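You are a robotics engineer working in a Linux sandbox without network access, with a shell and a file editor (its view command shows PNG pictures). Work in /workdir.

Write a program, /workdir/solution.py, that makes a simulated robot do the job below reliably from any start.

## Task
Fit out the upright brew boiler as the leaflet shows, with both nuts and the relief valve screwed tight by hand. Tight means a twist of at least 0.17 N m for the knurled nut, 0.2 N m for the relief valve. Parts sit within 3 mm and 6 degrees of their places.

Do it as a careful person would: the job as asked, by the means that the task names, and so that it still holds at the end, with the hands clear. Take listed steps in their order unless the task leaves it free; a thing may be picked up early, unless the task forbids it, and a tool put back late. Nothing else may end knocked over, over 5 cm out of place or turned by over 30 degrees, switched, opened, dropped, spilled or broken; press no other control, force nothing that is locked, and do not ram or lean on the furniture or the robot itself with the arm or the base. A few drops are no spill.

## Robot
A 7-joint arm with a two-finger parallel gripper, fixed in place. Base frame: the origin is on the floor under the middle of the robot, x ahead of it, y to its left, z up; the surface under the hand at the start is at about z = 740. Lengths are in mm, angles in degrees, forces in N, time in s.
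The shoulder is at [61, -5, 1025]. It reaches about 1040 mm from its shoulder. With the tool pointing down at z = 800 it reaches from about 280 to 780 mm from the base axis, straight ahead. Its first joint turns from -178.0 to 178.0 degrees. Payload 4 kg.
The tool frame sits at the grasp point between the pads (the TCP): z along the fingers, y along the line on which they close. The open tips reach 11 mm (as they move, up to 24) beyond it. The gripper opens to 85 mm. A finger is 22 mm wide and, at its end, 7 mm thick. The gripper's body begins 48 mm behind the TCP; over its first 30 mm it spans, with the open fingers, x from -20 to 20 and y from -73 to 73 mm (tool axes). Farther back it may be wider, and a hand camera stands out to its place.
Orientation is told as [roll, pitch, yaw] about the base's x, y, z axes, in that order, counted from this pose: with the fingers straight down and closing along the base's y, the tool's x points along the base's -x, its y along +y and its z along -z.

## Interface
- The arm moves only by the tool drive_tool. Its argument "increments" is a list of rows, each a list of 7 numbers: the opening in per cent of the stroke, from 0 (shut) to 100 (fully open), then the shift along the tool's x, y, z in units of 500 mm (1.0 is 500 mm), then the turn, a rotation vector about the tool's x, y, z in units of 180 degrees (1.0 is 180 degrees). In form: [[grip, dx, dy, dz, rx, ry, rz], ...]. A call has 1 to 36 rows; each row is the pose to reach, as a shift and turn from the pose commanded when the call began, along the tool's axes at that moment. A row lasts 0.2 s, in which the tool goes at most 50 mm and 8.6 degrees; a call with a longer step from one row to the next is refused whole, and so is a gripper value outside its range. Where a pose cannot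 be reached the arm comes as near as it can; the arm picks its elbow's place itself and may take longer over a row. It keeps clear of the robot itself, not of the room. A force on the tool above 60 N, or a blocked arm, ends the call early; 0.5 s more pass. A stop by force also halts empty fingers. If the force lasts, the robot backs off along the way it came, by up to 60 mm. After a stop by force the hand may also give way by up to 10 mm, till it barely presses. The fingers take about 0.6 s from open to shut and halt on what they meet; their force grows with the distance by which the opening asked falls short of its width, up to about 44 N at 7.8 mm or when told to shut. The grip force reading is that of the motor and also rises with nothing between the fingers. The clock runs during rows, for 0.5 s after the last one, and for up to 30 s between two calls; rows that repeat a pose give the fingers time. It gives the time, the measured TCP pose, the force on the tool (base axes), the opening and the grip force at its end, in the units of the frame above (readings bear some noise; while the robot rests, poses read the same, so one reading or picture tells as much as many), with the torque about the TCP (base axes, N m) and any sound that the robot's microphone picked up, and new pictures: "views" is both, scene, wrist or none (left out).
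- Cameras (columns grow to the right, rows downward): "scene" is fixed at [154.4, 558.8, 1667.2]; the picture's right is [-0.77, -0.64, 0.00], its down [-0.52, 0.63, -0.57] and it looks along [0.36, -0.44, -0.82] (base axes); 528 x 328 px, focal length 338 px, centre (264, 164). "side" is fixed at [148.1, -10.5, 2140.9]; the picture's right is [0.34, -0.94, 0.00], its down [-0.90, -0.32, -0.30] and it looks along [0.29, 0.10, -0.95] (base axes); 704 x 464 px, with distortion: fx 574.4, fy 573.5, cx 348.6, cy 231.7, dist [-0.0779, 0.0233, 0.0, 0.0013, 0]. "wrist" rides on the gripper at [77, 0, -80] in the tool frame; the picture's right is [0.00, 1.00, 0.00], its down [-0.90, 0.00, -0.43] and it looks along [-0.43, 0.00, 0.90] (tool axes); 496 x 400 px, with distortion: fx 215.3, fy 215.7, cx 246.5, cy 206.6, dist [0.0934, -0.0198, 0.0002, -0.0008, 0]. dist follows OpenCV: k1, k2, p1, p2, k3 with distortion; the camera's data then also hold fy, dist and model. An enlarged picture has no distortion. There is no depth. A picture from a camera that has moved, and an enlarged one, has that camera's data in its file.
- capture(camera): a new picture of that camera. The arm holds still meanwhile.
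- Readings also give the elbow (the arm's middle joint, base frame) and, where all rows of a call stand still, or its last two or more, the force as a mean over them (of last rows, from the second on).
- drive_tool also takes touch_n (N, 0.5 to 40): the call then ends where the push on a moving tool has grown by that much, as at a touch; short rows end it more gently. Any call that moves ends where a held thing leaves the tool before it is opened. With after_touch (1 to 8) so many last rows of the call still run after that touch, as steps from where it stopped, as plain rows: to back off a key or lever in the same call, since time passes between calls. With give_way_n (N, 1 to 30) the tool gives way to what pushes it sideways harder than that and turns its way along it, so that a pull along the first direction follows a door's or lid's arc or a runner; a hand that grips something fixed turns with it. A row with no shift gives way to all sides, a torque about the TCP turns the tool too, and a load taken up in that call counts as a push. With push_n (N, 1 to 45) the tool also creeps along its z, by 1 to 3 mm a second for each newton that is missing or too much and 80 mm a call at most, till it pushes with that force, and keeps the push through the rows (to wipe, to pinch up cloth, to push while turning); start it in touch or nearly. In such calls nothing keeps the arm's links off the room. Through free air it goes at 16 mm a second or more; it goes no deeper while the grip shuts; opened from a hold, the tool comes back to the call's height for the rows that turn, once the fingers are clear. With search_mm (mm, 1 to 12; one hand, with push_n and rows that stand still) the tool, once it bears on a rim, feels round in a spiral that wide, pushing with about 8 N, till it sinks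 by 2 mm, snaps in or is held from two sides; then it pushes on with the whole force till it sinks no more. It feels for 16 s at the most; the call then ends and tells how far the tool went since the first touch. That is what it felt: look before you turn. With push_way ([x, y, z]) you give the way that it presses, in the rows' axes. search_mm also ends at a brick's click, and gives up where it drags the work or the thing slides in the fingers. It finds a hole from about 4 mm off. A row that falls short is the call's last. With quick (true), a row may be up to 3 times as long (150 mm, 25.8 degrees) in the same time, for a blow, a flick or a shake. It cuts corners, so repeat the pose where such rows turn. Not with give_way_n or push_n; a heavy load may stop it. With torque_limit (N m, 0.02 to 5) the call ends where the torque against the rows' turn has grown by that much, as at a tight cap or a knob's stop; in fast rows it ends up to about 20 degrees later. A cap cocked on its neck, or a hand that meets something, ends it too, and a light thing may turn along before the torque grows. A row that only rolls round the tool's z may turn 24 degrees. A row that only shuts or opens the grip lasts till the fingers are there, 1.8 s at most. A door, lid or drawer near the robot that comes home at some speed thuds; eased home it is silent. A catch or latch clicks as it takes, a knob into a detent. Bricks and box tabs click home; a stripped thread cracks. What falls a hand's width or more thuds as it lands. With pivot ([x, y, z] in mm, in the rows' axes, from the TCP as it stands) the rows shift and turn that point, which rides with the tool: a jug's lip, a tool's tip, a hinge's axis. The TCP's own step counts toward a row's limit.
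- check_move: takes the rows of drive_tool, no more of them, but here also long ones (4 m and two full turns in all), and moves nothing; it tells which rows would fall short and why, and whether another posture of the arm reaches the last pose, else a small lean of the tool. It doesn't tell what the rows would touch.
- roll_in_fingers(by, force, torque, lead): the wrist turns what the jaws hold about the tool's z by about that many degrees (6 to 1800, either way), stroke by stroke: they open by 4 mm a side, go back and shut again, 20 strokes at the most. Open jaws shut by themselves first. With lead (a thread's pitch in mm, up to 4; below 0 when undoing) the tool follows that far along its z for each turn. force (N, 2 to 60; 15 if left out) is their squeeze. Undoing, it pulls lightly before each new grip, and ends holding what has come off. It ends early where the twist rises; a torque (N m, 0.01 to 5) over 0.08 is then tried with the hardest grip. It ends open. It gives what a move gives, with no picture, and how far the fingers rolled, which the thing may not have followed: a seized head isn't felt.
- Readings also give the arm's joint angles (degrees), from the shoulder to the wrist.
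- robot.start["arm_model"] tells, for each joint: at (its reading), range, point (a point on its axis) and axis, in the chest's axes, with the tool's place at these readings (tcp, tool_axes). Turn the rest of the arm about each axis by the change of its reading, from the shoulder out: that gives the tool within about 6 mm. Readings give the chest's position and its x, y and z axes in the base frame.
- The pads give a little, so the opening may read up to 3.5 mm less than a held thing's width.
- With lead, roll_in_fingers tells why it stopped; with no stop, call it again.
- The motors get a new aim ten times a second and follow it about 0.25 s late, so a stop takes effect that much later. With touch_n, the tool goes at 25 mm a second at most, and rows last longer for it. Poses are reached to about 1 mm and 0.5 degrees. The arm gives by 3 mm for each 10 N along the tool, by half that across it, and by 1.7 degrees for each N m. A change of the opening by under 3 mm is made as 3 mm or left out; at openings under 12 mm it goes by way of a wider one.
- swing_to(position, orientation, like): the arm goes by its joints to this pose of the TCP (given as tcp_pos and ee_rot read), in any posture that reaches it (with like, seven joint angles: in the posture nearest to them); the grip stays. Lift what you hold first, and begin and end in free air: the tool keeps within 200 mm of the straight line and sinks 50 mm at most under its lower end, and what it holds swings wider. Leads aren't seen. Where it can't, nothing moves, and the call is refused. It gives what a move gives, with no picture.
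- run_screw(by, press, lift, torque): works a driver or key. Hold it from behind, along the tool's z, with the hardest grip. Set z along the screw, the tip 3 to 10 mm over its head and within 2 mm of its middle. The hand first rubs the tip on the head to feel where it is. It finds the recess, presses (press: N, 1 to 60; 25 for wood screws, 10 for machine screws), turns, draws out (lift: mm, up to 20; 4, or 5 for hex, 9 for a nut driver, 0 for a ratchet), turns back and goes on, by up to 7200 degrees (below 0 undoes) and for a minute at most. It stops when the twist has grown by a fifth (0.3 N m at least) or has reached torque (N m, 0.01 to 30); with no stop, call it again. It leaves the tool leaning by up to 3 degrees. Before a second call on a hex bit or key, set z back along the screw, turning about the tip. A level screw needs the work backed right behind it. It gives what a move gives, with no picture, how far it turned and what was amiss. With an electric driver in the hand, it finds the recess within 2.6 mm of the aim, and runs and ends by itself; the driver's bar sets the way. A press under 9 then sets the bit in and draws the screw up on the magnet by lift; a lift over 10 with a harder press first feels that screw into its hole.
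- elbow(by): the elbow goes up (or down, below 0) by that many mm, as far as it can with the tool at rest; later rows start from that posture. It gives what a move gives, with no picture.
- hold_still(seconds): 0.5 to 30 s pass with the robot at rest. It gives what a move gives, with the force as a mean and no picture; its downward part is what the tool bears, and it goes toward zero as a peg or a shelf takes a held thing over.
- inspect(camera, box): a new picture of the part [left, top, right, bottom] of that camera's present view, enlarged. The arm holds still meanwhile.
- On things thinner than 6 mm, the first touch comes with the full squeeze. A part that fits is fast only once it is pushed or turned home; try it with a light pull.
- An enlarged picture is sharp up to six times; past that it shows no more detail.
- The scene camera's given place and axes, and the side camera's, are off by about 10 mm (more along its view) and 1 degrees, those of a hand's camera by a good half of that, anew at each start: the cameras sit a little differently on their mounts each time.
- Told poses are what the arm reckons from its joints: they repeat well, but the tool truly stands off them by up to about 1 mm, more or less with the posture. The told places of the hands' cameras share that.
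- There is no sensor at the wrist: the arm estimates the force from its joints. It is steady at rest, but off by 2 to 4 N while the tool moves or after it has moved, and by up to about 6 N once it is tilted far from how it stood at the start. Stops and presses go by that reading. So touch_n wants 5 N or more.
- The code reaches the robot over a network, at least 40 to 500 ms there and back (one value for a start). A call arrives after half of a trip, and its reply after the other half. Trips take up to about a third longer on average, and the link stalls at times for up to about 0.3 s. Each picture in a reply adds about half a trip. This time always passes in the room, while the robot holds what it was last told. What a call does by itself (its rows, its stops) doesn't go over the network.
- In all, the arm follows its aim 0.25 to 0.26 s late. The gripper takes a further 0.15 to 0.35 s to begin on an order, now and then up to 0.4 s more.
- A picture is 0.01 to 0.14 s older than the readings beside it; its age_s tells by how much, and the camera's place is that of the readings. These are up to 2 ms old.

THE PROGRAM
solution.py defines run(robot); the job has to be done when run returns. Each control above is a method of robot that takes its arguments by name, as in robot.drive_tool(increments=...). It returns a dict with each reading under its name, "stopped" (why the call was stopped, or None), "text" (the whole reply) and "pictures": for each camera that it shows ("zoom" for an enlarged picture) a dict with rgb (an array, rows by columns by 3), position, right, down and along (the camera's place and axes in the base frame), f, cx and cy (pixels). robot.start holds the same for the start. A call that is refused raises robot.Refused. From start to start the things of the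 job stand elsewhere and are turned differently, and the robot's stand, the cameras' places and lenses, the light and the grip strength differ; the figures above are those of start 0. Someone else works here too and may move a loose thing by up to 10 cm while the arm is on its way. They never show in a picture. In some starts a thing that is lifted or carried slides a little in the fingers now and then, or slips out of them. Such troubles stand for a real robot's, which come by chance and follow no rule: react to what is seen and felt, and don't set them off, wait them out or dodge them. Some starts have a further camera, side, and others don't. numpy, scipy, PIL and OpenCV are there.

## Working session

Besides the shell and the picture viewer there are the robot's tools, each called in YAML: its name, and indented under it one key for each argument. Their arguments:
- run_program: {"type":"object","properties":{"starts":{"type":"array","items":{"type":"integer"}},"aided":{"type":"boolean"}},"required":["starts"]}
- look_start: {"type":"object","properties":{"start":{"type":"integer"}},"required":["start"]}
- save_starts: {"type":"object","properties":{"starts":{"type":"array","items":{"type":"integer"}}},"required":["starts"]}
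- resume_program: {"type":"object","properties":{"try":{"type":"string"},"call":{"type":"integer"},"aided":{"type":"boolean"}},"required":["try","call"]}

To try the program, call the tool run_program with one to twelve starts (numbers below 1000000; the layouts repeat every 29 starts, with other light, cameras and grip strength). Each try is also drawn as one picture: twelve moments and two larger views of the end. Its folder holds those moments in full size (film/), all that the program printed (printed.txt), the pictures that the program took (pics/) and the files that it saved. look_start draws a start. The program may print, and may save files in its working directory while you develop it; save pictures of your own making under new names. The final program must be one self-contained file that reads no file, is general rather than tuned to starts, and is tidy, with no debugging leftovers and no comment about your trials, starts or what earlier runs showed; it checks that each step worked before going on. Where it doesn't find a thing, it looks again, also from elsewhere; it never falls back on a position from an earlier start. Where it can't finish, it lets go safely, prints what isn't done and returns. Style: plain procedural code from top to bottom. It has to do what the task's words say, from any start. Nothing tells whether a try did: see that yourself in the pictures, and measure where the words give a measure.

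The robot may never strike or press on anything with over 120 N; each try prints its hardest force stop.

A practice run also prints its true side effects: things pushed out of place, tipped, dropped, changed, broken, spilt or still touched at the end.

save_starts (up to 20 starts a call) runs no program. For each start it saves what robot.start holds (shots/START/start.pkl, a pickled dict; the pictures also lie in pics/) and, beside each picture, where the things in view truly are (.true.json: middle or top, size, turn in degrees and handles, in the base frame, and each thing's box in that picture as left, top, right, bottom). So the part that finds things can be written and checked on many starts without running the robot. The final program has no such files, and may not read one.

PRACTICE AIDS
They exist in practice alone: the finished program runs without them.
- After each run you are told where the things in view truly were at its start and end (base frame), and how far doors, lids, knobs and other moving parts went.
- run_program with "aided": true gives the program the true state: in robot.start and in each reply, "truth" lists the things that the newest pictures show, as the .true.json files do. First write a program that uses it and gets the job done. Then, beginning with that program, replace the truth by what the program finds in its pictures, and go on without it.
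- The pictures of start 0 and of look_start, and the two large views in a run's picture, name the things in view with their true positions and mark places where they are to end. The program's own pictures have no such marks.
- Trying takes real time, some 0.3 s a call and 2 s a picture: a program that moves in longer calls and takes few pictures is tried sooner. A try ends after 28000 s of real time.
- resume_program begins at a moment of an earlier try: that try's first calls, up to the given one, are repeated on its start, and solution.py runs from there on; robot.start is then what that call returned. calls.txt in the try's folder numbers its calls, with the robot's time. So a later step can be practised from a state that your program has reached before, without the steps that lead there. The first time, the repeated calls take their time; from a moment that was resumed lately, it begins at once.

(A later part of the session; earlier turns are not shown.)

```bash
cd /workdir; cat src/3_camera.py
```

```text
# ---------------------------------------------------------------- pictures

# Each colour's range of hue and least saturation, in the plane of log(R / G) and log(G / B).
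HUES = {"red": (-20, 18, 0.3), "copper": (18, 54, 0.13), "brass": (50, 132, 0.27), "green": (135, 162.5, 0.22),
        "bench": (162.5, 192, 0.16), "blue": (200, 275, 0.35)}
BACKDROP = ("bench", "steel")
BENCH_TINT = np.array([-0.38, 0.07])


def snap(box):
    """An undistorted picture of a part of the hand camera's view, with the tool pose that it was taken at."""
    shot = state.robot.inspect(camera="wrist", box=[float(edge) for edge in box])["pictures"]["zoom"]
    told = frame(shot["position"])
    told[:3, :3] = Rotation.from_matrix(np.array([shot["right"], shot["down"], shot["along"]]).T).as_matrix()
    rgb, pose, gap = np.asarray(shot["rgb"], np.float32), told @ inv(CAMERA), state.reading["finger_gap"]
    smooth = np.log(cv2.GaussianBlur(rgb, (0, 0), 0.8) + 8)
    return SimpleNamespace(
        rgb=rgb, logs=cv2.GaussianBlur(np.log(rgb + 25), (0, 0), 0.8), tint=smooth[..., :2] - smooth[..., 1:],
        f=shot["f"], centre=np.array([shot["cx"], shot["cy"]]) - 0.5, size=np.array(rgb.shape[1::-1]), tool=pose, gap=gap,
        hand=[(fingers(gap), pose)] + ([(state.held[0], pose @ state.held[1])] if state.held else []))


def snap_at(point, radius):
    """A picture that just holds a ball around a point."""
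    lens = state.lens
    size = np.array(lens["rgb"].shape[1::-1])
    local = place(inv(tool() @ state.camera), point)
    slope = local[:2] / max(local[2], 1)
    middle = (lens["cx"], lens["cy"]) + lens["f"] * slope * (1 + lens["dist"][0] * min(slope @ slope, 1))
    half = size * np.clip(lens["f"] * radius / max(local[2], 1) / size[1], 1 / 12, 1 / 2)
    middle = np.clip(middle, half, size - half)
    return snap(np.r_[middle - half, middle + half])


def eye_of(picture):
    return picture.tool @ state.camera


def pixels(picture, points):
    local = place(inv(eye_of(picture)), points)
    return local[..., :2] / np.maximum(local[..., 2:], 1) * picture.f + picture.centre


def in_frame(picture, spots, border=4):
    return ((spots > border) & (spots < picture.size - 1 - border)).all(-1)


def outline_mask(picture, things, grow=1):
    """The pixels that the things cover."""
    mask = np.zeros(picture.size[::-1], np.uint8)
    for model, pose in things:
        for solid in model.bodies:
            corners = [np.r_[point, z] for point in solid.outline for z in (solid.low, solid.high)]
            spots = np.clip(pixels(picture, place(pose, corners)), -4000, 4000)
            cv2.fillConvexPoly(mask, cv2.convexHull(spots.round().astype(np.int32)), 1)
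    return cv2.dilate(mask, np.ones((grow, grow), np.uint8)) > 0


def balance_colours(pictures):
    """Take the camera's colour cast from the green of the bench."""
    tints = np.concatenate([picture.tint[(picture.tint[..., 0] < -0.2) & (abs(picture.tint[..., 1] - 0.13) < 0.15)]
                            for picture in pictures])
    state.cast = np.median(tints, axis=0) - BENCH_TINT if len(tints) else np.zeros(2)


def sort_colours(picture):
    """Give a picture a mask for each colour, and one of the pixels that the hand leaves free."""
    red, yellow = np.moveaxis(picture.tint - state.cast, 2, 0)
    hue, saturation = (np.degrees(np.arctan2(yellow, red)) + 40) % 360 - 40, np.hypot(red, yellow)
    picture.free = ~outline_mask(picture, picture.hand)
    lit = picture.rgb.max(2) > 22
    picture.masks = {colour: lit & (hue > low) & (hue < high) & (saturation > least)
                     for colour, (low, high, least) in HUES.items()}
    picture.masks["pale"] = (saturation < 0.14) & (picture.rgb[..., 1] > 60)
    picture.masks["steel"] = ~picture.masks["bench"] & ~picture.masks["brass"]
    return picture


def sample(picture, image, spots):
    """An image's values at spots of a picture, and at which of them the view is free."""
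    columns, rows = np.moveaxis(np.clip(spots.round(), 0, picture.size - 1).astype(int), -1, 0)
    return image[rows, columns], in_frame(picture, spots, 1) & picture.free[rows, columns]


def look_up(picture, image, points):
    return sample(picture, image, pixels(picture, points))


def zoom_at(picture, point):
    """Pixels to a millimetre."""
    return picture.f / norm(point - eye_of(picture)[:3, 3])


# ---------------------------------------------------------------- rough poses from colours

def views_of(model, point, pictures, things=()):
    """The pictures that show a point, made ready to look for a model there.

    What stands in front is masked. Blurred layers tell how well each pixel suits each of the model's colours
    (it may hide parts of itself) and, last, any of them.
    """
    views = []
    for picture in pictures:
        zoom = zoom_at(picture, point)
        if not in_frame(picture, pixels(picture, point), 0):
            continue
        own = np.any([picture.masks[colour] for colour in model.palette if colour not in BACKDROP], axis=0)
        own = cv2.morphologyEx(own.astype(np.uint8), cv2.MORPH_CLOSE, np.ones((2 * int(2 * zoom) + 1,) * 2, np.uint8))
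        layers = np.dstack([np.maximum(picture.masks[colour], 0.8 * own * (colour not in BACKDROP))
                            for colour in model.palette] + [own]).astype(np.float32)
        in_front = [(SimpleNamespace(bodies=[solid]), pose) for other, pose in things for solid in other.bodies
                    if pose[2, 3] + solid.high > point[2] + 10 and zoom_at(picture, place(pose, solid.middle)) > zoom]
        view = SimpleNamespace(**vars(picture), layers=[cv2.GaussianBlur(layers, (0, 0), blur * zoom) for blur in (2, 0.8)])
        view.free = picture.free & ~outline_mask(picture, in_front)
        views.append(view)
    return views


def cover(model, poses, views, sharp):
    """For a stack of poses, how well a model fills patches of its colours in the views (0 to 1)."""
    points, ways = place(poses, model.skin), circle(1, corners=16)
    inside, outside = np.zeros((2, len(poses)))
    skin_count, rim_count = 0.1 * len(model.skin), 1.0
    for view in views:
        spots = pixels(view, points)
        values, shown = sample(view, view.layers[sharp], spots)
        inside += (values[:, np.arange(len(model.skin)), model.colours] * shown).sum(1)
        skin_count += shown.sum(1)
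        middles = spots.mean(1, keepdims=True)
        extents = ((spots - middles) @ ways.T).max(1) + 1.5 + 2.5 * zoom_at(view, points[0, 0])
        values, shown = sample(view, view.layers[sharp], middles + extents[..., None] * ways)
        outside += ((1 - values[..., -1]) * shown).sum(1)
        rim_count += shown.sum(1)
    return inside / skin_count * outside / rim_count


def best_cover(model, poses, views, spread):
    """The pose that suits the colours best: one of those given, bettered by ever smaller random steps."""
    random, score = np.random.default_rng(0), 0
    for scale in (1, 0.8, 0.6, 0.5, 0.4, 0.3, 0.2, 0.15, 0.1):
        scores = cover(model, poses, views, scale < 0.5)
        best, score = poses[np.argsort(-scores)[:6]], scores.max()
        parents = best[random.integers(len(best), size=120)]
        steps = random.normal(size=(120, 6)) * spread * scale * (random.random((120, 6)) < 0.6)
        children = parents.copy()
        children[:, :3, :3] = Rotation.from_rotvec(steps[:, 3:], degrees=True).as_matrix() @ parents[:, :3, :3]
        children[:, :3, 3] += steps[:, :3] + (parents - children)[:, :3, :3] @ model.middle
        poses = np.r_[best, children]
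    return poses[0], score


def colour_spots(colour, pictures, things=()):
    """Places over the bench where several pictures agree on a patch of a colour, the surest first."""
    filled, rays, heights = [], [], TABLE + np.arange(0, 180, 4)
    for picture in pictures:
        mask = cv2.morphologyEx(picture.masks[colour].astype(np.uint8), cv2.MORPH_OPEN, np.ones((2, 2), np.uint8))
        image = np.zeros(mask.shape, np.float32)
        for contour in cv2.findContours(mask, cv2.RETR_EXTERNAL, cv2.CHAIN_APPROX_SIMPLE)[0]:
            hull = cv2.convexHull(contour)
            moments, eye = cv2.moments(hull), eye_of(picture)
            if 30 < moments["m00"] * ((eye[2, 3] - TABLE) / picture.f) ** 2 < 12000:
                cv2.fillConvexPoly(image, hull, 1)
                slope = (np.array([moments["m10"], moments["m01"]]) / moments["m00"] - picture.centre) / picture.f
                way = eye[:3, :3] @ np.r_[slope, 1]
                rays.append(eye[:3, 3] + np.outer((heights - eye[2, 3]) / way[2], way))
        filled.append(cv2.GaussianBlur(image, (0, 0), 4))
    if not rays:
        return []
    rays, votes, count = np.array(rays), 0, 0.7
    for picture, image in zip(pictures, filled):
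        values, shown = look_up(picture, image, rays)
        shown &= ~hidden(things, rays.reshape(-1, 3), eye_of(picture)[:3, 3]).reshape(shown.shape)
        votes, count = votes + values * shown, count + shown
    scores, spots = votes / count, []
    for k in np.argsort(-scores.max(1)):
        point = rays[k, scores[k].argmax()]
        if scores[k].max() > 0.1 and on_bench(point, -15) and all(norm(point - other) > 12 for other in spots):
            spots.append(point)
    return spots


def on_bench(point, slack=0.0):
    return cv2.pointPolygonTest(state.bench, (float(point[0]), float(point[1])), True) > -slack


# ---------------------------------------------------------------- exact poses from edges

def edge_offsets(picture, spots, normals, reach):
    """How far along its normal the nearest clear edge lies from each spot, and how clear it is."""
    steps = np.arange(-2 * reach - 2, 2 * reach + 3) / 2
    profile = 0
    for aside in (-1.5, 0, 1.5):
        line = (spots + aside * normals[:, ::-1] * (-1, 1))[:, None] + steps[:, None] * normals[:, None]
        profile = profile + cv2.remap(picture.logs, line.astype(np.float32), None, cv2.INTER_LINEAR,
                                      borderMode=cv2.BORDER_REPLICATE) / 3
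    slope = norm(profile[:, 2:] - profile[:, :-2], axis=2)
    before, here, after, steps = slope[:, :-2], slope[:, 1:-1], slope[:, 2:], steps[2:-2]
    merit = (here >= after) * (here > before) * here ** 2 / (here ** 2 + 0.08 ** 2) * np.exp(-1.4 * (steps / reach) ** 2)
    best = np.arange(len(spots)), merit.argmax(1)
    fraction = (before[best] - after[best]) / np.minimum(before[best] - 2 * here[best] + after[best], -1e-9) / 2
    return (steps[best[1]] + np.clip(fraction, -0.5, 0.5) / 2,
            (merit[best] > 0) * here[best] ** 2 / (here[best] ** 2 + 0.05 ** 2))


def edge_rows(model, pose, picture, things, reach):
    """For each edge point in view: its offset in pixels, its weight, and the offset's rates of change
    with the model's pose (as for nudge) and with the camera's mount."""
    eye = eye_of(picture)
    sight = place(inv(pose), eye[:3, 3]) - model.edges[:, :3]
    one, other = (sight * model.edges[:, 6:9]).sum(1) > 0, (sight * model.edges[:, 9:12]).sum(1) > 0
    edges = model.edges[(one != other) | (one & (model.edges[:, 12] > 0))]
    points = place(pose, edges[:, :3])
    shown = in_frame(picture, pixels(picture, points))
    shown[shown] = ~hidden([(model, pose), *things], points[shown], eye[:3, 3])
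    if not shown.any():
        return np.zeros((0, 14))
    points, spots = points[shown], pixels(picture, points[shown])
    along = pixels(picture, points + 0.01 * edges[shown, 3:6] @ pose[:3, :3].T) - spots
    normals = along[:, ::-1] * (1, -1) / (norm(along, axis=1)[:, None] + 1e-12)
    local = place(inv(eye), points)
    rate = np.c_[normals, -(normals * local[:, :2]).sum(1) / local[:, 2]] * picture.f / local[:, 2:]
    outer = rate @ eye[:3, :3].T
    return np.c_[np.transpose(edge_offsets(picture, spots, normals, reach)),
                 outer, np.radians(np.cross(points - place(pose, model.middle), outer)),
                 -rate, -np.radians(np.cross(local, rate))]


def fit(model, pose, pictures, spread, reach=10, things=(), mount=(0.001,) * 6, pad_pictures=()):
    """Lay a model's edges on those of the pictures; return its pose and the share of them that is found.

    "spread" is how far the pose may be off (shifts, turns), "mount" the same for the camera on the hand.
    """
    things = [(other, where) for other, where in things
              if norm(place(where, other.middle) - place(pose, model.middle)) < other.radius + model.radius + 120]
    stiffness, moved = 1 / np.r_[spread, mount] ** 2, np.zeros(12)
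    for pixel_reach in [int(r) for r in np.geomspace(reach, 2, 7).round()] + [2, 2]:
        rows = [edge_rows(model, pose, picture, picture.hand + things, pixel_reach)
                for picture in pictures]
        rows += [edge_rows(pads(picture.gap), picture.tool, picture, [], pixel_reach) * np.r_[1, 3, [0] * 6, [1] * 6]
                 for picture in pad_pictures]
        rows = np.concatenate(rows + [np.zeros((0, 14))])
        offsets, clear, rates, step = rows[:, 0], rows[:, 1], rows[:, 2:], np.zeros(12)
        for _ in range(6):
            weighted = rates.T * clear / (1 + ((offsets - rates @ step) / (0.35 * pixel_reach)) ** 2) ** 2 / 4
            step = np.linalg.solve(weighted @ rates + np.diag(stiffness), weighted @ offsets - stiffness * moved)
        pose, moved = nudge(pose, step[:6], model.middle), moved + step
        state.camera = state.camera @ frame(*step[6:].reshape(2, 3) * (mount[0] > 0.01))
    return pose, (np.minimum(clear, 1) * (abs(offsets - rates @ step) < 1.2)).sum() / max(len(rows), 20)
```

```bash
cd /workdir; cat src/4_survey.py
```

```text
# ---------------------------------------------------------------- finding things

CELL = 4.0
GROUND = np.stack(np.meshgrid(np.arange(200, 1100, CELL), np.arange(-640, 760, CELL), [TABLE + 4]), -1)[:, :, 0]
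ON_BENCH = (10, 10, 0.3, 0.1, 0.1, 10)
LOOSE = (3, 3, 3, 10, 10, 10)
MOUNT_ERROR = (6, 6, 6, 0.6, 0.6, 0.6)
MOUNT_KNOWN = (0.001,) * 6
SUPPORTS = (0, 8, 16)


def ground_map(pictures, colour):
    """For each cell of the bench, the share of pictures that show a colour there; and how many show it at all."""
    looks = [look_up(picture, picture.masks[colour], GROUND) for picture in pictures]
    count = np.sum([shown for _, shown in looks], axis=0)
    return np.sum([values & shown for values, shown in looks], axis=0) / np.maximum(count, 1), count


def map_bench(pictures):
    """Note where the bench's top lies bare, and how far it goes."""
    share, count = ground_map(pictures, "bench")
    state.bare = cv2.morphologyEx((share > 0.1).astype(np.uint8), cv2.MORPH_OPEN, np.ones((4, 4), np.uint8)) > 0
    state.covered = (count > 0) & ~state.bare
    if not state.bare.any():
        raise Trouble("the bench is not in view")
    state.bench = cv2.convexHull(GROUND[state.bare][:, :2].astype(np.float32))


def best_footprint(inside, size, yaws):
    """Where a rectangle best lies on a map, with bare bench around it: its pose and score."""
    offsets = np.arange(-60, 61) * CELL
    cells, best = np.stack(np.meshgrid(offsets, offsets, [0]), -1)[:, :, 0], (None, -1)
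    for yaw in yaws:
        outside = (abs(place(spin(-yaw), cells)[..., :2]) - np.array(size) / 2).max(-1)
        inner, outer = (outside < 0) & (outside > -24), (outside > 0) & (outside < 16)
        scores = (cv2.filter2D(inside.astype(np.float32), -1, inner / inner.sum(), borderType=cv2.BORDER_CONSTANT)
                  + cv2.filter2D(state.bare.astype(np.float32), -1, outer / outer.sum() / 2 - inner / inner.sum(),
                                 borderType=cv2.BORDER_CONSTANT))
        if scores.max() > best[1]:
            best = frame((*GROUND.reshape(-1, 3)[scores.argmax(), :2], TABLE), (0, 0, yaw)), scores.max()
    return best


def within(pose, size):
    """The cells of the bench in a rectangle."""
    return (abs(place(inv(pose), GROUND)[..., :2]) < np.array(size) / 2).all(-1)


def note_boiler(pose):
    state.things["boiler"] = BOILER, pose
    state.things.update({name: (PARTS[name], pose @ where) for name, where in state.fitted.items()})


def track_boiler(pictures, reach):
    """Bring the boiler's pose up to date if it stands about where it did."""
    spread = (3, 3, 0.001, 0.001, 0.001, 3)
    pose, support = fit(BOILER, state.things["boiler"][1], pictures, spread, reach, surroundings("boiler"))
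    if support > 0.55:
        note_boiler(pose)
    return support > 0.55


def find_boiler(pictures, mount):
    """Note the boiler's pose, found by its brass nipple, its outline and its edges."""
    rough = []
    for spot in [spot for spot in colour_spots("brass", pictures) if spot[2] > TABLE + 100][:14]:
        poses = np.array([frame((*spot[:2], TABLE), (0, 0, yaw)) @ frame((-NIPPLE_X, 0, 0)) for yaw in range(0, 360, 10)])
        rough.append(best_cover(BOILER, poses, views_of(BOILER, spot, pictures), np.array([6, 6, 0, 0, 0, 8])))
    found, told = [], state.camera
    for (pose, _), turn in product(sorted(rough, key=lambda entry: -entry[1])[:3], (0, -12, 12)):
        pose, _ = fit(BOILER, pose @ spin(turn), pictures, ON_BENCH, 16, mount=mount)
        pose, support = fit(BOILER, pose, pictures, ON_BENCH, 8, mount=mount)
        found.append((support, pose, state.camera))
        state.camera = told
    support, pose, camera = max(found, key=lambda entry: entry[0], default=(0, None, None))
    if support < 0.62:
        raise Trouble("the boiler was not found")
    state.camera = camera
    note_boiler(pose)


def find_fixtures(pictures):
    """Note the two kitting boards, the leaflet and the parts bin, as far as they are in view."""
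    pale = (ground_map(pictures, "pale")[0] > 0.3) & ~state.bare & ~within(state.things["boiler"][1], (190, 160))
    for name in ("board 1", "board 2"):
        rough, score = best_footprint(pale, (170, 190), range(0, 180, 4))
        if score > 0.95:
            flat, _ = fit(BOARD, rough, pictures, ON_BENCH, 10, surroundings())
            trials = [(fit(extras, flat @ spin(turn), pictures, (0.01,) * 6, 2, surroundings())[1], model, turn)
                      for model, extras in BOARD_KINDS for turn in (0, 180)]
            _, model, turn = max(trials, key=lambda trial: trial[0])
            state.things[name] = model, flat @ spin(turn)
            pale &= ~within(flat, (200, 220))
    beyond = GROUND[..., 0] > state.things["boiler"][1][0, 3] + 100
    rough, score = best_footprint(pale & beyond, (420, 193), range(-110, -69, 2))
    if score > 0.15:
        state.things["leaflet"] = LEAFLET, rough @ frame((0, -96, 0)) @ LEAFLET_SLOPE
    blue = (ground_map(pictures, "blue")[0] > 0.1) & ~state.bare
    count, labels = cv2.connectedComponents(blue.astype(np.uint8))
    for label in range(1, count):
        cells = GROUND[labels == label][:, :2].astype(np.float32)
        if len(cells) > 90 and on_bench(np.percentile(cells, 50, axis=0), 40):
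            outline = cv2.boxPoints(cv2.minAreaRect(cells)).astype(float)
            state.things[f"bin {label}"] = shape([prism(outline, 0, 65)], 50), up(TABLE)


def resting_poses(model, spot, tilt):
    """The ways in which a part may rest at a tilt with its telling colour at a spot."""
    poses = []
    for yaw, roll in product(range(0, 360, 15 if tilt else 360), range(0, model.period or 1, 20 if tilt else 10)):
        pose = spin(yaw) @ lean(tilt) @ spin(roll)
        anchor, lowest = place(pose, model.anchor), place(pose, model.corners)[:, 2].min()
        levels = [TABLE + support - lowest for support in SUPPORTS if abs(TABLE + support - lowest + anchor[2] - spot[2]) < 20]
        poses += [frame((*(spot - anchor)[:2], z)) @ pose for z in levels + [max(spot[2] - anchor[2], TABLE - lowest)]]
    return np.array(poses)


def footing(model, pose, things):
    """1 for a part that rests on something; less if it would float or be sunk in the bench."""
    points = place(pose, model.corners)
    lowest = points[:, 2].min() - TABLE
    return np.exp(-(max(distance(things, points, 0, lowest) - 3, -lowest - 3, 0) / 6) ** 2)


def refine(model, poses, views, things, spread):
    """A part's pose by its colours and then its edges, and how sure that is (0 to 1)."""
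    rough, _ = best_cover(model, poses, views, np.array(spread) / (1, 1, 1, 3, 3, 2))
    reach = round(2 + 2 * max(zoom_at(view, rough[:3, 3]) for view in views))
    pose, support = max((fit(model, rough @ spin(turn), views, spread, reach, things)
                         for turn in ((0, 20, -20) if model.period == 60 else (0,))), key=lambda entry: entry[1])
    return pose, cover(model, pose[None], views, True)[0] * (0.3 + 0.7 * support)


def locate(model, spots, pictures, things, guess=None):
    """The likeliest pose of a part at one of the spots, or near a guess, and how sure it is."""
    trials, found = [], []
    for spot in spots:
        views = views_of(model, spot, pictures, things)
        groups = [resting_poses(model, spot, tilt) for tilt in model.tilts] + ([] if guess is None else [guess[None]])
        trials += [(cover(model, poses, views, False).max(), poses, views) for poses in groups if len(views) > 1]
    for _, poses, views in sorted(trials, key=lambda trial: -trial[0])[:7]:
        pose, sure = refine(model, poses, views, things, LOOSE)
        if model.reversible and tilt_of(pose) > 90:
            pose = pose @ frame(model.middle) @ DOWN @ frame(-model.middle)
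        found.append((pose, sure * footing(model, pose, things) * (1 if tilt_of(pose) < 8 else 0.92)))
    pose, sure = max(found, key=lambda entry: entry[1], default=(None, 0))
    if found and tilt_of(pose) < model.level:
        pose = frame(place(pose, model.anchor), (0, 0, yaw_of(pose))) @ frame(-np.array(model.anchor))
    return pose, sure


def find_part(model, pictures):
    """The likeliest pose of a part among what the known things leave unexplained, or None."""
    others = [thing for name, thing in state.things.items() if name.startswith(("leaflet", "bin"))]
    spots = [spot for spot in colour_spots(model.colour, pictures, surroundings())
             if distance(others, np.linspace((*spot[:2], TABLE), (*spot[:2], TABLE + 270), 28)) > 12]
    pose, sure = locate(model, spots[:12], pictures, surroundings())
    return pose if sure > 0.3 else None


def explain(pictures, things):
    """Strike the known things' colours from the pictures, so that other things are not taken for them."""
    for picture in pictures:
        for model, pose in things:
            coloured = SimpleNamespace(bodies=[solid for solid in model.bodies if solid.colour])
            mask = outline_mask(picture, [(coloured, pose)], 5)
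            for colour in {solid.colour for solid in coloured.bodies}:
                picture.masks[colour] = picture.masks[colour] & ~mask


def find_parts(pictures, names):
    """Note where the named parts are; the large ones first, since the small ones have their colours."""
    explain(pictures, surroundings())
    for name in sorted(names, key=lambda name: -PARTS[name].radius):
        pose = find_part(PARTS[name], pictures)
        if pose is not None:
            state.things[name] = PARTS[name], pose
            explain(pictures, [state.things[name]])


def sweep(near, far, shift):
    """Pictures of the whole bench from two rows of places, so that each spot shows from several sides."""
    stops = [(near, y + shift, -75) for y in range(-220, 461, 170)]
    stops += [(far, y - shift, -255) for y in range(400, -281, -170)]
    pictures = []
    for x, y, yaw in stops:
        travel(within_reach(frame((x, y, 1070), (0, 0, yaw + heading((x, y)) / 3)) @ DOWN))
        pictures.append(snap((68, 2, 428, 292)))
    if state.cast is None:
        balance_colours(pictures)
    return [sort_colours(picture) for picture in pictures]


def calibrate(pictures):
    """Find how the camera sits on the hand, from the boiler seen all round and from the pads."""
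    pose = state.things["boiler"][1]
    top, close = place(pose, (0, 0, FLANGE_TOP)), []
    for yaw, tilt in ((-270, 0), (-205, -20), (-140, 0), (-70, -20)):
        turned = spin(yaw + heading(top)) @ DOWN @ lean(tilt)
        travel(within_reach(frame(top - place(turned @ CAMERA, (0, 0, 230))) @ turned))
        close.append(snap_at(top, 80))
    grip(55)
    pad_pictures = [snap_at(place(tool(), (11, 0, 0)), 45)]
    pose, _ = fit(BOILER, pose, pictures + close, ON_BENCH, 12, mount=MOUNT_ERROR)
    pose, support = fit(BOILER, pose, pictures + close, ON_BENCH, 8, mount=MOUNT_ERROR, pad_pictures=pad_pictures)
    if support < 0.62:
        raise Trouble("the boiler was not seen clearly")
    state.calibrated = True
    note_boiler(pose)


def survey(wanted):
    """Look over the bench, if need be from other places too, until the wanted part is found."""
    for rows in ((490, 600, 0), (640, 430, 70), (400, 680, -60)):
        if not state.held:
            grip(STROKE)
        pictures = sweep(*rows)
        try:
            map_bench(pictures)
            if not state.calibrated:
                find_boiler(pictures, MOUNT_ERROR)
                calibrate(pictures)
                map_bench([sort_colours(picture) for picture in pictures])
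            elif not track_boiler(pictures, 5):
                find_boiler(pictures, MOUNT_KNOWN)
        except Trouble as trouble:
            print(f"Looking again: {trouble}.")
            continue
        state.things = {name: state.things[name] for name in ("boiler", *state.fitted)}
        find_fixtures(pictures)
        find_parts(pictures, [name for name in PARTS if name not in state.fitted and not (state.held and name == wanted)])
        if state.held or wanted in state.things:
            return
    raise Trouble(f"the {wanted} was not found")


def two_pictures(point, radius, turned):
    """Close pictures of a point from two places, with the hand turned like the given pose if it can be."""
    things, goals = surroundings(), []
    outward = spin(heading(point)) @ lean(-18) @ spin(-heading(point))
    stances = [turned, outward @ turned] + [outward @ spin(heading(point) + yaw) @ DOWN for yaw in (120, 240)]
    for stance, back, (x, y) in product(stances, (85, 130), ((0, 0), (90, 0), (20, 100), (20, -100), (-80, 0))):
        goal = stance.copy()
        goal[:3, 3] = point - stance[:3, :3] @ (x, y, back + radius)
        goal = within_reach(goal)
        eye = place(goal, state.camera[:3, 3])
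        sight, (ahead, aside, away) = (eye - point) / norm(eye - point), place(inv(goal), point)
        if (len(goals) < 2 and ahead > -100 and abs(aside) < 130 and away > 60 and np.isfinite(strain(goal))
                and all(sight @ other < 0.95 for _, other in goals)
                and min(clearance(goal, state.opening, things), load_clearance(goal, things)) > 20
                and not hidden(things, point[None] + sight * radius, eye)[0]):
            goals.append((goal, sight))
    if len(goals) < 2:
        raise Trouble("there is no clear view")
    pictures = []
    for goal, _ in goals[::-1]:
        travel(goal)
        pictures.append(sort_colours(snap_at(point, radius + 20)))
    return pictures
```

```bash
cd /workdir; cat src/5_handling.py
```

```text
# ---------------------------------------------------------------- the job, part by part

def hold(height, width, depths, leans, turns=None, squeeze=STROKE):
    """Where the pads take a part: how high, across what width, how far the tips pass, at what leans and turns."""
    return SimpleNamespace(height=height, width=width, depths=depths, leans=leans, turns=turns or ALL_ROUND, squeeze=squeeze)


def step(holds, seat, entry, slack, turning=(), parent="boiler", thread=None):
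    """How a part goes in.

    It is lowered by "entry" onto its seat (given in its parent's frame) and may be let go "slack" above that.
    "holds" put it in, those under "turning" only stand it up. A screwed part has a "thread".
    """
    return SimpleNamespace(holds=holds, seat=seat, entry=entry, slack=slack, turning=turning, parent=parent,
                           thread=thread)


SMALL_LEANS = (0, 6, -6, 12, -12, 18, -18)
ACROSS = {90: 0, 270: 0, 70: 0.8, 110: 0.8, 250: 0.8, 290: 0.8}
ALL_ROUND = dict.fromkeys(range(0, 360, 15), 0)
NUT_HOLDS = [hold(6, 24, (4, 2), SMALL_LEANS + (28, -28))]
NUT_TURNING = [hold(6, 24, (4, 8), (45, -45))]
NUT_THREAD = SimpleNamespace(tips=2.5, width=24, turns=6, torque=0.17)
STEPS = {
    "gasket": step([hold(1.4, 54, (3.4, 2, 0.8), SMALL_LEANS, ACROSS, 3)], (PORT_X, 0, FLANGE_TOP), 33, 4.5),
    "heating element": step([hold(90.5, 54, (3, 1), SMALL_LEANS, ACROSS)], (PORT_X, 0, 43.2), 92, 2.5,
                            [hold(height, 30, (11, 7), (-50, -62, -75, -90, -105, 75, 90, 105)) for height in (52, 40)]),
    "first nut": step(NUT_HOLDS, (PORT_X, STUD_Y, 138), 20, 9, NUT_TURNING, thread=NUT_THREAD),
    "second nut": step(NUT_HOLDS, (PORT_X, -STUD_Y, 138), 20, 9, NUT_TURNING, thread=NUT_THREAD),
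    "thermostat probe": step([hold(60, 13.8, (8, 4), SMALL_LEANS + (-45, -60))], (0, 0, 51), 50, 2.5,
                             parent="heating element"),
    "copper washer": step([hold(1.1, 24, (3.1, 2, 0.6), SMALL_LEANS, squeeze=3)], (NIPPLE_X, 0, BOSS_TOP), 20, 5),
    "relief valve": step([hold(35, 23, (10, 7), SMALL_LEANS)], (NIPPLE_X, 0, BOSS_TOP + 2), 18, 10,
                         [hold(35, 23, (8, 5), (-45, -60, -75, -90, -105, 60, 75, 90, 105))],
                         thread=SimpleNamespace(tips=31, width=23, turns=6, torque=0.2))}


def seats(name):
    """The poses in which a part is fitted."""
    seat = state.things[STEPS[name].parent][1] @ frame(STEPS[name].seat)
    return [seat @ spin(turn) for turn in range(0, 360, PARTS[name].period or 15)]


# ---------------------------------------------------------------- choosing a grasp

def cheapest(options, extra):
    """Of (cost, option) pairs, the option that costs least with its extra cost, and that sum."""
    best, least = None, np.inf
    for cost, option in sorted(options, key=lambda entry: entry[0]):
        if cost >= least:
            break
        total = cost + extra(option)
        if total < least:
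            best, least = option, total
    return best, least


def crowding(goal, gaps, things):
    """What it costs to bring the hand to a pose along its fingers: 0 with room to spare, infinite without any."""
    tips = min(clearance(goal, gap, things, 2) for gap in gaps)
    if tips < 0.2:
        return np.inf
    sides = min(clearance(goal @ up(-back), max(gaps), things, 7) for back in (6, 20, 45))
    return np.inf if sides < 1.5 else 3 * max(0, 1.4 - tips) + 0.4 * (7 - sides)


def best_target(name, grasp, width, targets, entry, slack):
    """Which of the targets suits a part in a given grasp best (its index), and at what cost."""
    options = []
    for k, target in enumerate(targets):
        goal = up(slack) @ target @ inv(grasp)
        cost = strain(goal)
        if np.isfinite(cost):
            hover = up(entry - slack) @ goal
            options.append((cost + strain(leaned_to_reach(hover, goal[:3, 3]) if entry > 40 else hover), k))
    return cheapest(options, lambda k: crowding(up(slack) @ targets[k] @ inv(grasp), (width + 7,), surroundings(name)))


def parking_places(name, tilt):
    """Poses at a tilt on bare spots of the bench that are easy to reach; a lying part points away from the robot."""
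    model, pose = state.things.get(name) or (PARTS[name], tool())
    room = cv2.distanceTransform(np.pad(state.bare, 1).astype(np.uint8), cv2.DIST_L2, 3)[1:-1, 1:-1] * CELL
    for other, where in surroundings(name):
        if other.radius < 80:
            room = np.minimum(room, norm(GROUND - place(where, other.middle), axis=-1) - other.radius)
    merit = (np.minimum(room, 85) - 0.1 * abs(norm(GROUND[..., :2] - SHOULDER[:2], axis=-1) - 480)
             - 0.02 * norm(GROUND - pose[:3, 3], axis=-1) - 1000 * (room < model.radius + 12))
    targets = []
    for _ in range(6):
        spot = GROUND.reshape(-1, 3)[merit.argmax()]
        if merit.max() < -500:
            break
        merit = merit - 1000 * (norm(GROUND - spot, axis=-1) < 90)
        for turn in range(0, 360, 30):
            turned = spin(heading(spot)) @ lean(tilt) @ spin(turn)
            middle, lowest = place(turned, model.middle), place(turned, model.corners)[:, 2].min()
            targets.append(frame((*(spot - middle)[:2], TABLE - lowest)) @ turned)
    return targets


def best_grasp(name, holds, targets, entry, slack):
    """The best way to take a part so that it can be brought to one of the targets, or None."""
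    (model, pose), options = state.things[name], []
    for where in holds:
        for turn, tilt, depth in product(where.turns, where.leans, where.depths):
            goal = pose @ up(where.height) @ spin(turn) @ DOWN @ lean(tilt) @ up(depth - tip_reach(where.width))
            slant = tilt_of(goal @ DOWN)
            if slant < 60:
                cost = (strain(goal) + strain(within_reach(up(35) @ goal)) + abs(tilt) / 25 + slant / 60 + where.depths.index(depth) / 2
                        + where.turns[turn] + norm(turn_of(inv(tool()) @ goal)) / 300)
                options.append((cost, SimpleNamespace(goal=goal, hold=where)))

    def extra(plan):
        width = plan.hold.width
        if clearance(plan.goal, width + 2, [(model, pose)], 1) < 0.1:
            return np.inf
        cost = crowding(plan.goal, (width, width + 12), surroundings(name))
        return cost if np.isinf(cost) else cost + best_target(name, inv(plan.goal) @ pose, width, targets, entry, slack)[1]

    return cheapest(options, extra)[0]


def plan_grasp(name):
    """A grasp in which a part can be fitted; else one to stand it up, or else to lay it down better."""
    job = STEPS[name]
    plan = best_grasp(name, job.holds, seats(name), job.entry, job.slack)
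    if plan:
        return plan, None
    for tilt in (0, PARTS[name].tilts[2]) if job.turning else (0,):
        plan = best_grasp(name, [*job.holds, *job.turning], parking_places(name, tilt), 25, 0)
        if plan:
            return plan, tilt
    raise Trouble(f"the {name} cannot be grasped as it lies")


# ---------------------------------------------------------------- taking a part

def look_at_part(name, turned):
    """Measure a part's pose from close by."""
    model, pose = state.things[name]
    pictures = two_pictures(place(pose, model.middle), model.radius, turned)
    explain(pictures, surroundings(name))
    pose, sure = locate(model, [place(pose, model.anchor)], pictures, surroundings(name), pose)
    if sure < 0.35:
        raise Trouble(f"the {name} is no longer where it was")
    state.things[name] = model, pose


def pick(name, plan):
    """Close the fingers on a part and lift it clear."""
    model, pose = state.things[name]
    width = plan.hold.width
    grip(width + 12)
    travel(within_reach(plan.goal @ up(-model.radius / 2 - 20)))
    settle(plan.goal @ up(-18))
    if glide(plan.goal, 4, touch_n=8):
        if norm((tool() - plan.goal)[:3, 3]) > 2.5:
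            raise Trouble(f"the fingers met something on the way to the {name}")
        glide(up(0.5) @ tool())
    grasp = inv(tool()) @ pose
    grip(width - plan.hold.squeeze)
    if abs(state.reading["finger_gap"] - width + 0.5) > 2.4:
        grip(width + 12)
        raise Trouble(f"the fingers did not close on the {name}")
    state.held, state.width = (model, grasp), state.reading["finger_gap"]
    del state.things[name]
    drive([within_reach(pose) for pose in between(tool(), up(55 if model is PROBE else 35) @ tool(), 12)])


def look_at_held():
    """Measure how the held part sits in the fingers; it may have slid."""
    model, grasp = state.held
    picture = snap_at(place(tool() @ grasp, model.anchor), min(model.radius, 50) + 12)
    picture.tool, picture.hand = np.eye(4), [(fingers(picture.gap), np.eye(4))]
    views = views_of(model, place(grasp, model.anchor), [sort_colours(picture)])
    pose, support = fit(model, grasp, views, (1, 1, 0.5, 0.2, 0.2, 1), round(2 + 1.5 * zoom_at(picture, grasp[:3, 3])))
    sure = cover(model, pose[None], views, True)[0] * (0.3 + 0.7 * support)
    slid, surer = refine(model, grasp[None], views, [], (4, 1, 4, 2, 25, 3))
    if max(sure, surer) < 0.25:
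        raise Trouble("the part is not seen in the fingers")
    state.held = model, slid if surer > sure + 0.05 else pose


def let_go(name):
    """Open the fingers a little and draw them back."""
    (model, grasp), state.held = state.held, None
    state.things[name] = model, tool() @ grasp
    grip(state.width + 8)


def draw_back(length):
    drive([within_reach(pose) for pose in between(tool(), tool() @ up(-length), 15)])


def park(name, tilt):
    """Set the held part down on a bare spot, at a tilt."""
    look_at_held()
    targets = parking_places(name, tilt)
    k, _ = best_target(name, state.held[1], state.width, targets, 25, 0)
    if k is None:
        raise Trouble(f"there is no place to set the {name} down")
    travel(up(20) @ targets[k] @ inv(state.held[1]))
    look_at_held()
    goal = targets[k] @ inv(state.held[1])
    settle(up(8) @ goal)
    if not glide(up(-6) @ goal, 2, touch_n=5) or tool()[2, 3] > goal[2, 3] + 5:
        raise Trouble(f"the {name} did not come to stand")
    let_go(name)
    grip(state.width + 24)
    draw_back(50)


def take(name):
    """Get a part into the fingers in a way in which it can be fitted."""
    for _ in range(4):
        look_at_part(name, plan_grasp(name)[0].goal)
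        plan, parking = plan_grasp(name)
        pick(name, plan)
        if parking is None:
            return
        park(name, parking)
    raise Trouble(f"the {name} would not stand up")


# ---------------------------------------------------------------- fitting a part

def look_at_boiler(name, turned):
    """Measure the boiler, and the part that the named one goes into, from straight above."""
    top = place(state.things["boiler"][1], (0, 0, FLANGE_TOP))
    goal = turned.copy()
    goal[:3, 3] = top + (0, 0, 215) - turned[:3, :3] @ state.camera[:3, 3]
    while min(clearance(goal, state.opening, surroundings()), load_clearance(goal, surroundings())) < 24:
        goal = up(10) @ goal
    travel(within_reach(goal))
    pictures = [snap_at(top, 78)]
    if not track_boiler(pictures, 10):
        raise Trouble("the boiler is no longer where it was")
    parent = STEPS[name].parent
    if parent != "boiler":
        pose, _ = fit(*state.things[parent], pictures, (2, 2, 0.01, 0.01, 0.01, 2), 5, surroundings(parent, "boiler"))
        state.things[parent] = PARTS[parent], pose


def put_in(name):
    """Lower the held part onto its place, by touch, and let it go there."""
    job = STEPS[name]
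    for aside in ((0, 0), (0, 0), (1, 0), (-1, 0), (0, 1), (0, -1)):
        k, _ = best_target(name, state.held[1], state.width, seats(name), job.entry, job.slack)
        if k is None:
            park(name, 0)
            raise Trouble(f"the {name} has to be grasped anew")
        look_at_boiler(name, seats(name)[k] @ inv(state.held[1]))
        look_at_held()
        seated = frame((*aside, 0)) @ seats(name)[k] @ inv(state.held[1])
        way = [leaned_to_reach(up(height) @ seated, seated[:3, 3]) for height in np.arange(job.entry, -2.6, -2.5)]
        travel(way[0])
        settle(way[0])
        drive(way[1:], touch_n=6)
        if tool()[2, 3] < seated[2, 3] + job.slack:
            let_go(name)
            state.fitted[name] = inv(state.things["boiler"][1]) @ seats(name)[k]
            state.things[name] = PARTS[name], seats(name)[k]
            return
        drive([pose for pose in way[::-3] if pose[2, 3] > tool()[2, 3]] + [way[0]])
    raise Trouble(f"the {name} would not go in")


def strokes(name):
    """The longest clockwise run of tool poses round a screwed part, and whether the hand leans in it."""
    thread, seat, best = STEPS[name].thread, seats(name)[0][:3, 3], ([], 0)
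    for tilt in (0, 6, 12, 18):
        grasp = up(thread.tips + 4 + 11 * np.sin(np.radians(tilt))) @ DOWN @ lean(tilt) @ up(4 - tip_reach(thread.width))
        run = []
        for turn in np.linspace(141, -141, 37):
            pose = frame(seat, (0, 0, heading(seat) + 180 + turn)) @ grasp
            free = np.isfinite(strain(pose)) and clearance(pose, thread.width + 9, surroundings(name), 2) > 1
            run = run + [pose] if free else []
            if len(run) > len(best[0]) * (1 if best[1] == tilt else 1.5):
                best = run, tilt
    if len(best[0]) < 6:
        raise Trouble(f"there is no room to turn the {name}")
    return best


def turn_hand(angle, leaning, step=23.5, **limits):
    """Turn the hand counter-clockwise about the upright through its grasp, following a thread of 1 mm."""
    start, count = tool(), int(np.ceil(abs(angle) / (min(step, 7.9) if leaning else step)))
    about = (0, 0, tip_reach(state.opening) - 4)
    poses = [nudge(start, np.array([0, 0, a / 360, 0, 0, a]), about) if leaning else start @ frame((0, 0, -a / 360), (0, 0, -a))
             for a in np.linspace(0, angle, count + 1)[1:]]
    return poses and drive(poses, **limits)


def tighten(name):
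    """Screw a part down stroke by stroke until it twists back hard enough."""
    thread = STEPS[name].thread
    run, tilt = strokes(name)
    span, turned, firm = 7.83 * (len(run) - 1), 0, 0

    def left_of_stroke():
        return wrap(yaw_of(tool() @ DOWN) - yaw_of(run[-1] @ DOWN) - span / 2) + span / 2

    travel(within_reach(run[0] @ up(-25)))
    while firm < 2:
        if turned > 360 * (thread.turns + 4):
            raise Trouble(f"the {name} does not get tight")
        settle(run[0])
        grip(0)
        if abs(state.reading["finger_gap"] - thread.width + 0.5) > 2.4:
            del state.fitted[name]
            raise Trouble(f"the {name} is not on its thread")
        if firm:
            turn_hand(-36, tilt, 3, torque_limit=0.5)
        else:
            turn_hand(-span, tilt, torque_limit=0.3)
        twisted, turned = state.reading["wrist_torque"][2], turned + span - left_of_stroke()
        grip(thread.width + 9)
        firm = firm + 1 if twisted - state.reading["wrist_torque"][2] > thread.torque + 0.05 else 0
        if firm < 2:
            turn_hand(span - left_of_stroke(), tilt)


def check(name):
    """See that a part sits in its place."""
    model, seat = state.things[name]
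    turned = frame(turn=(0, 0, heading(seat[:3, 3]) + 180 + np.clip(wrap(yaw_of(tool() @ DOWN) - heading(seat[:3, 3]) - 180), -100, 100))) @ DOWN
    pictures = two_pictures(place(seat, model.anchor), min(model.radius, 50), turned)
    pose, support = fit(model, seat, pictures, LOOSE, 12, surroundings(name))
    offset = norm(place(pose, model.anchor) - place(seat, model.anchor))
    if support < 0.45 or offset > 2.5 or tilt_of(inv(seat) @ pose) > 5:
        print(f"check {name} failed")


def install(name):
    """Do one step of the leaflet."""
    if name not in state.fitted:
        if not state.held:
            if name not in state.things:
                survey(name)
            take(name)
        put_in(name)
        draw_back(30)
    if STEPS[name].thread:
        tighten(name)
        draw_back(30)
    check(name)


def recover(name):
    """Get the hand clear after a mishap, and look at everything anew."""
    if not state.held and state.reading["finger_gap"] < STROKE - 12:
        grip(state.reading["finger_gap"] + 8)
    drive([within_reach(pose) for pose in between(tool(), up(60) @ tool(), 12)])
    survey(name)


def run(robot):
    vars(state).update(robot=robot, reading=robot.start, lens=robot.start["pictures"]["wrist"], camera=CAMERA,
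                       calibrated=False, cast=None, opening=STROKE, held=None, width=0, things={}, fitted={})
    unwind()
    for name in STEPS:
        for attempt in range(3):
            try:
                if attempt:
                    recover(name)
                install(name)
                break
            except Trouble as trouble:
                print(f"Trouble with the {name}: {trouble}.")
        else:
            return
```

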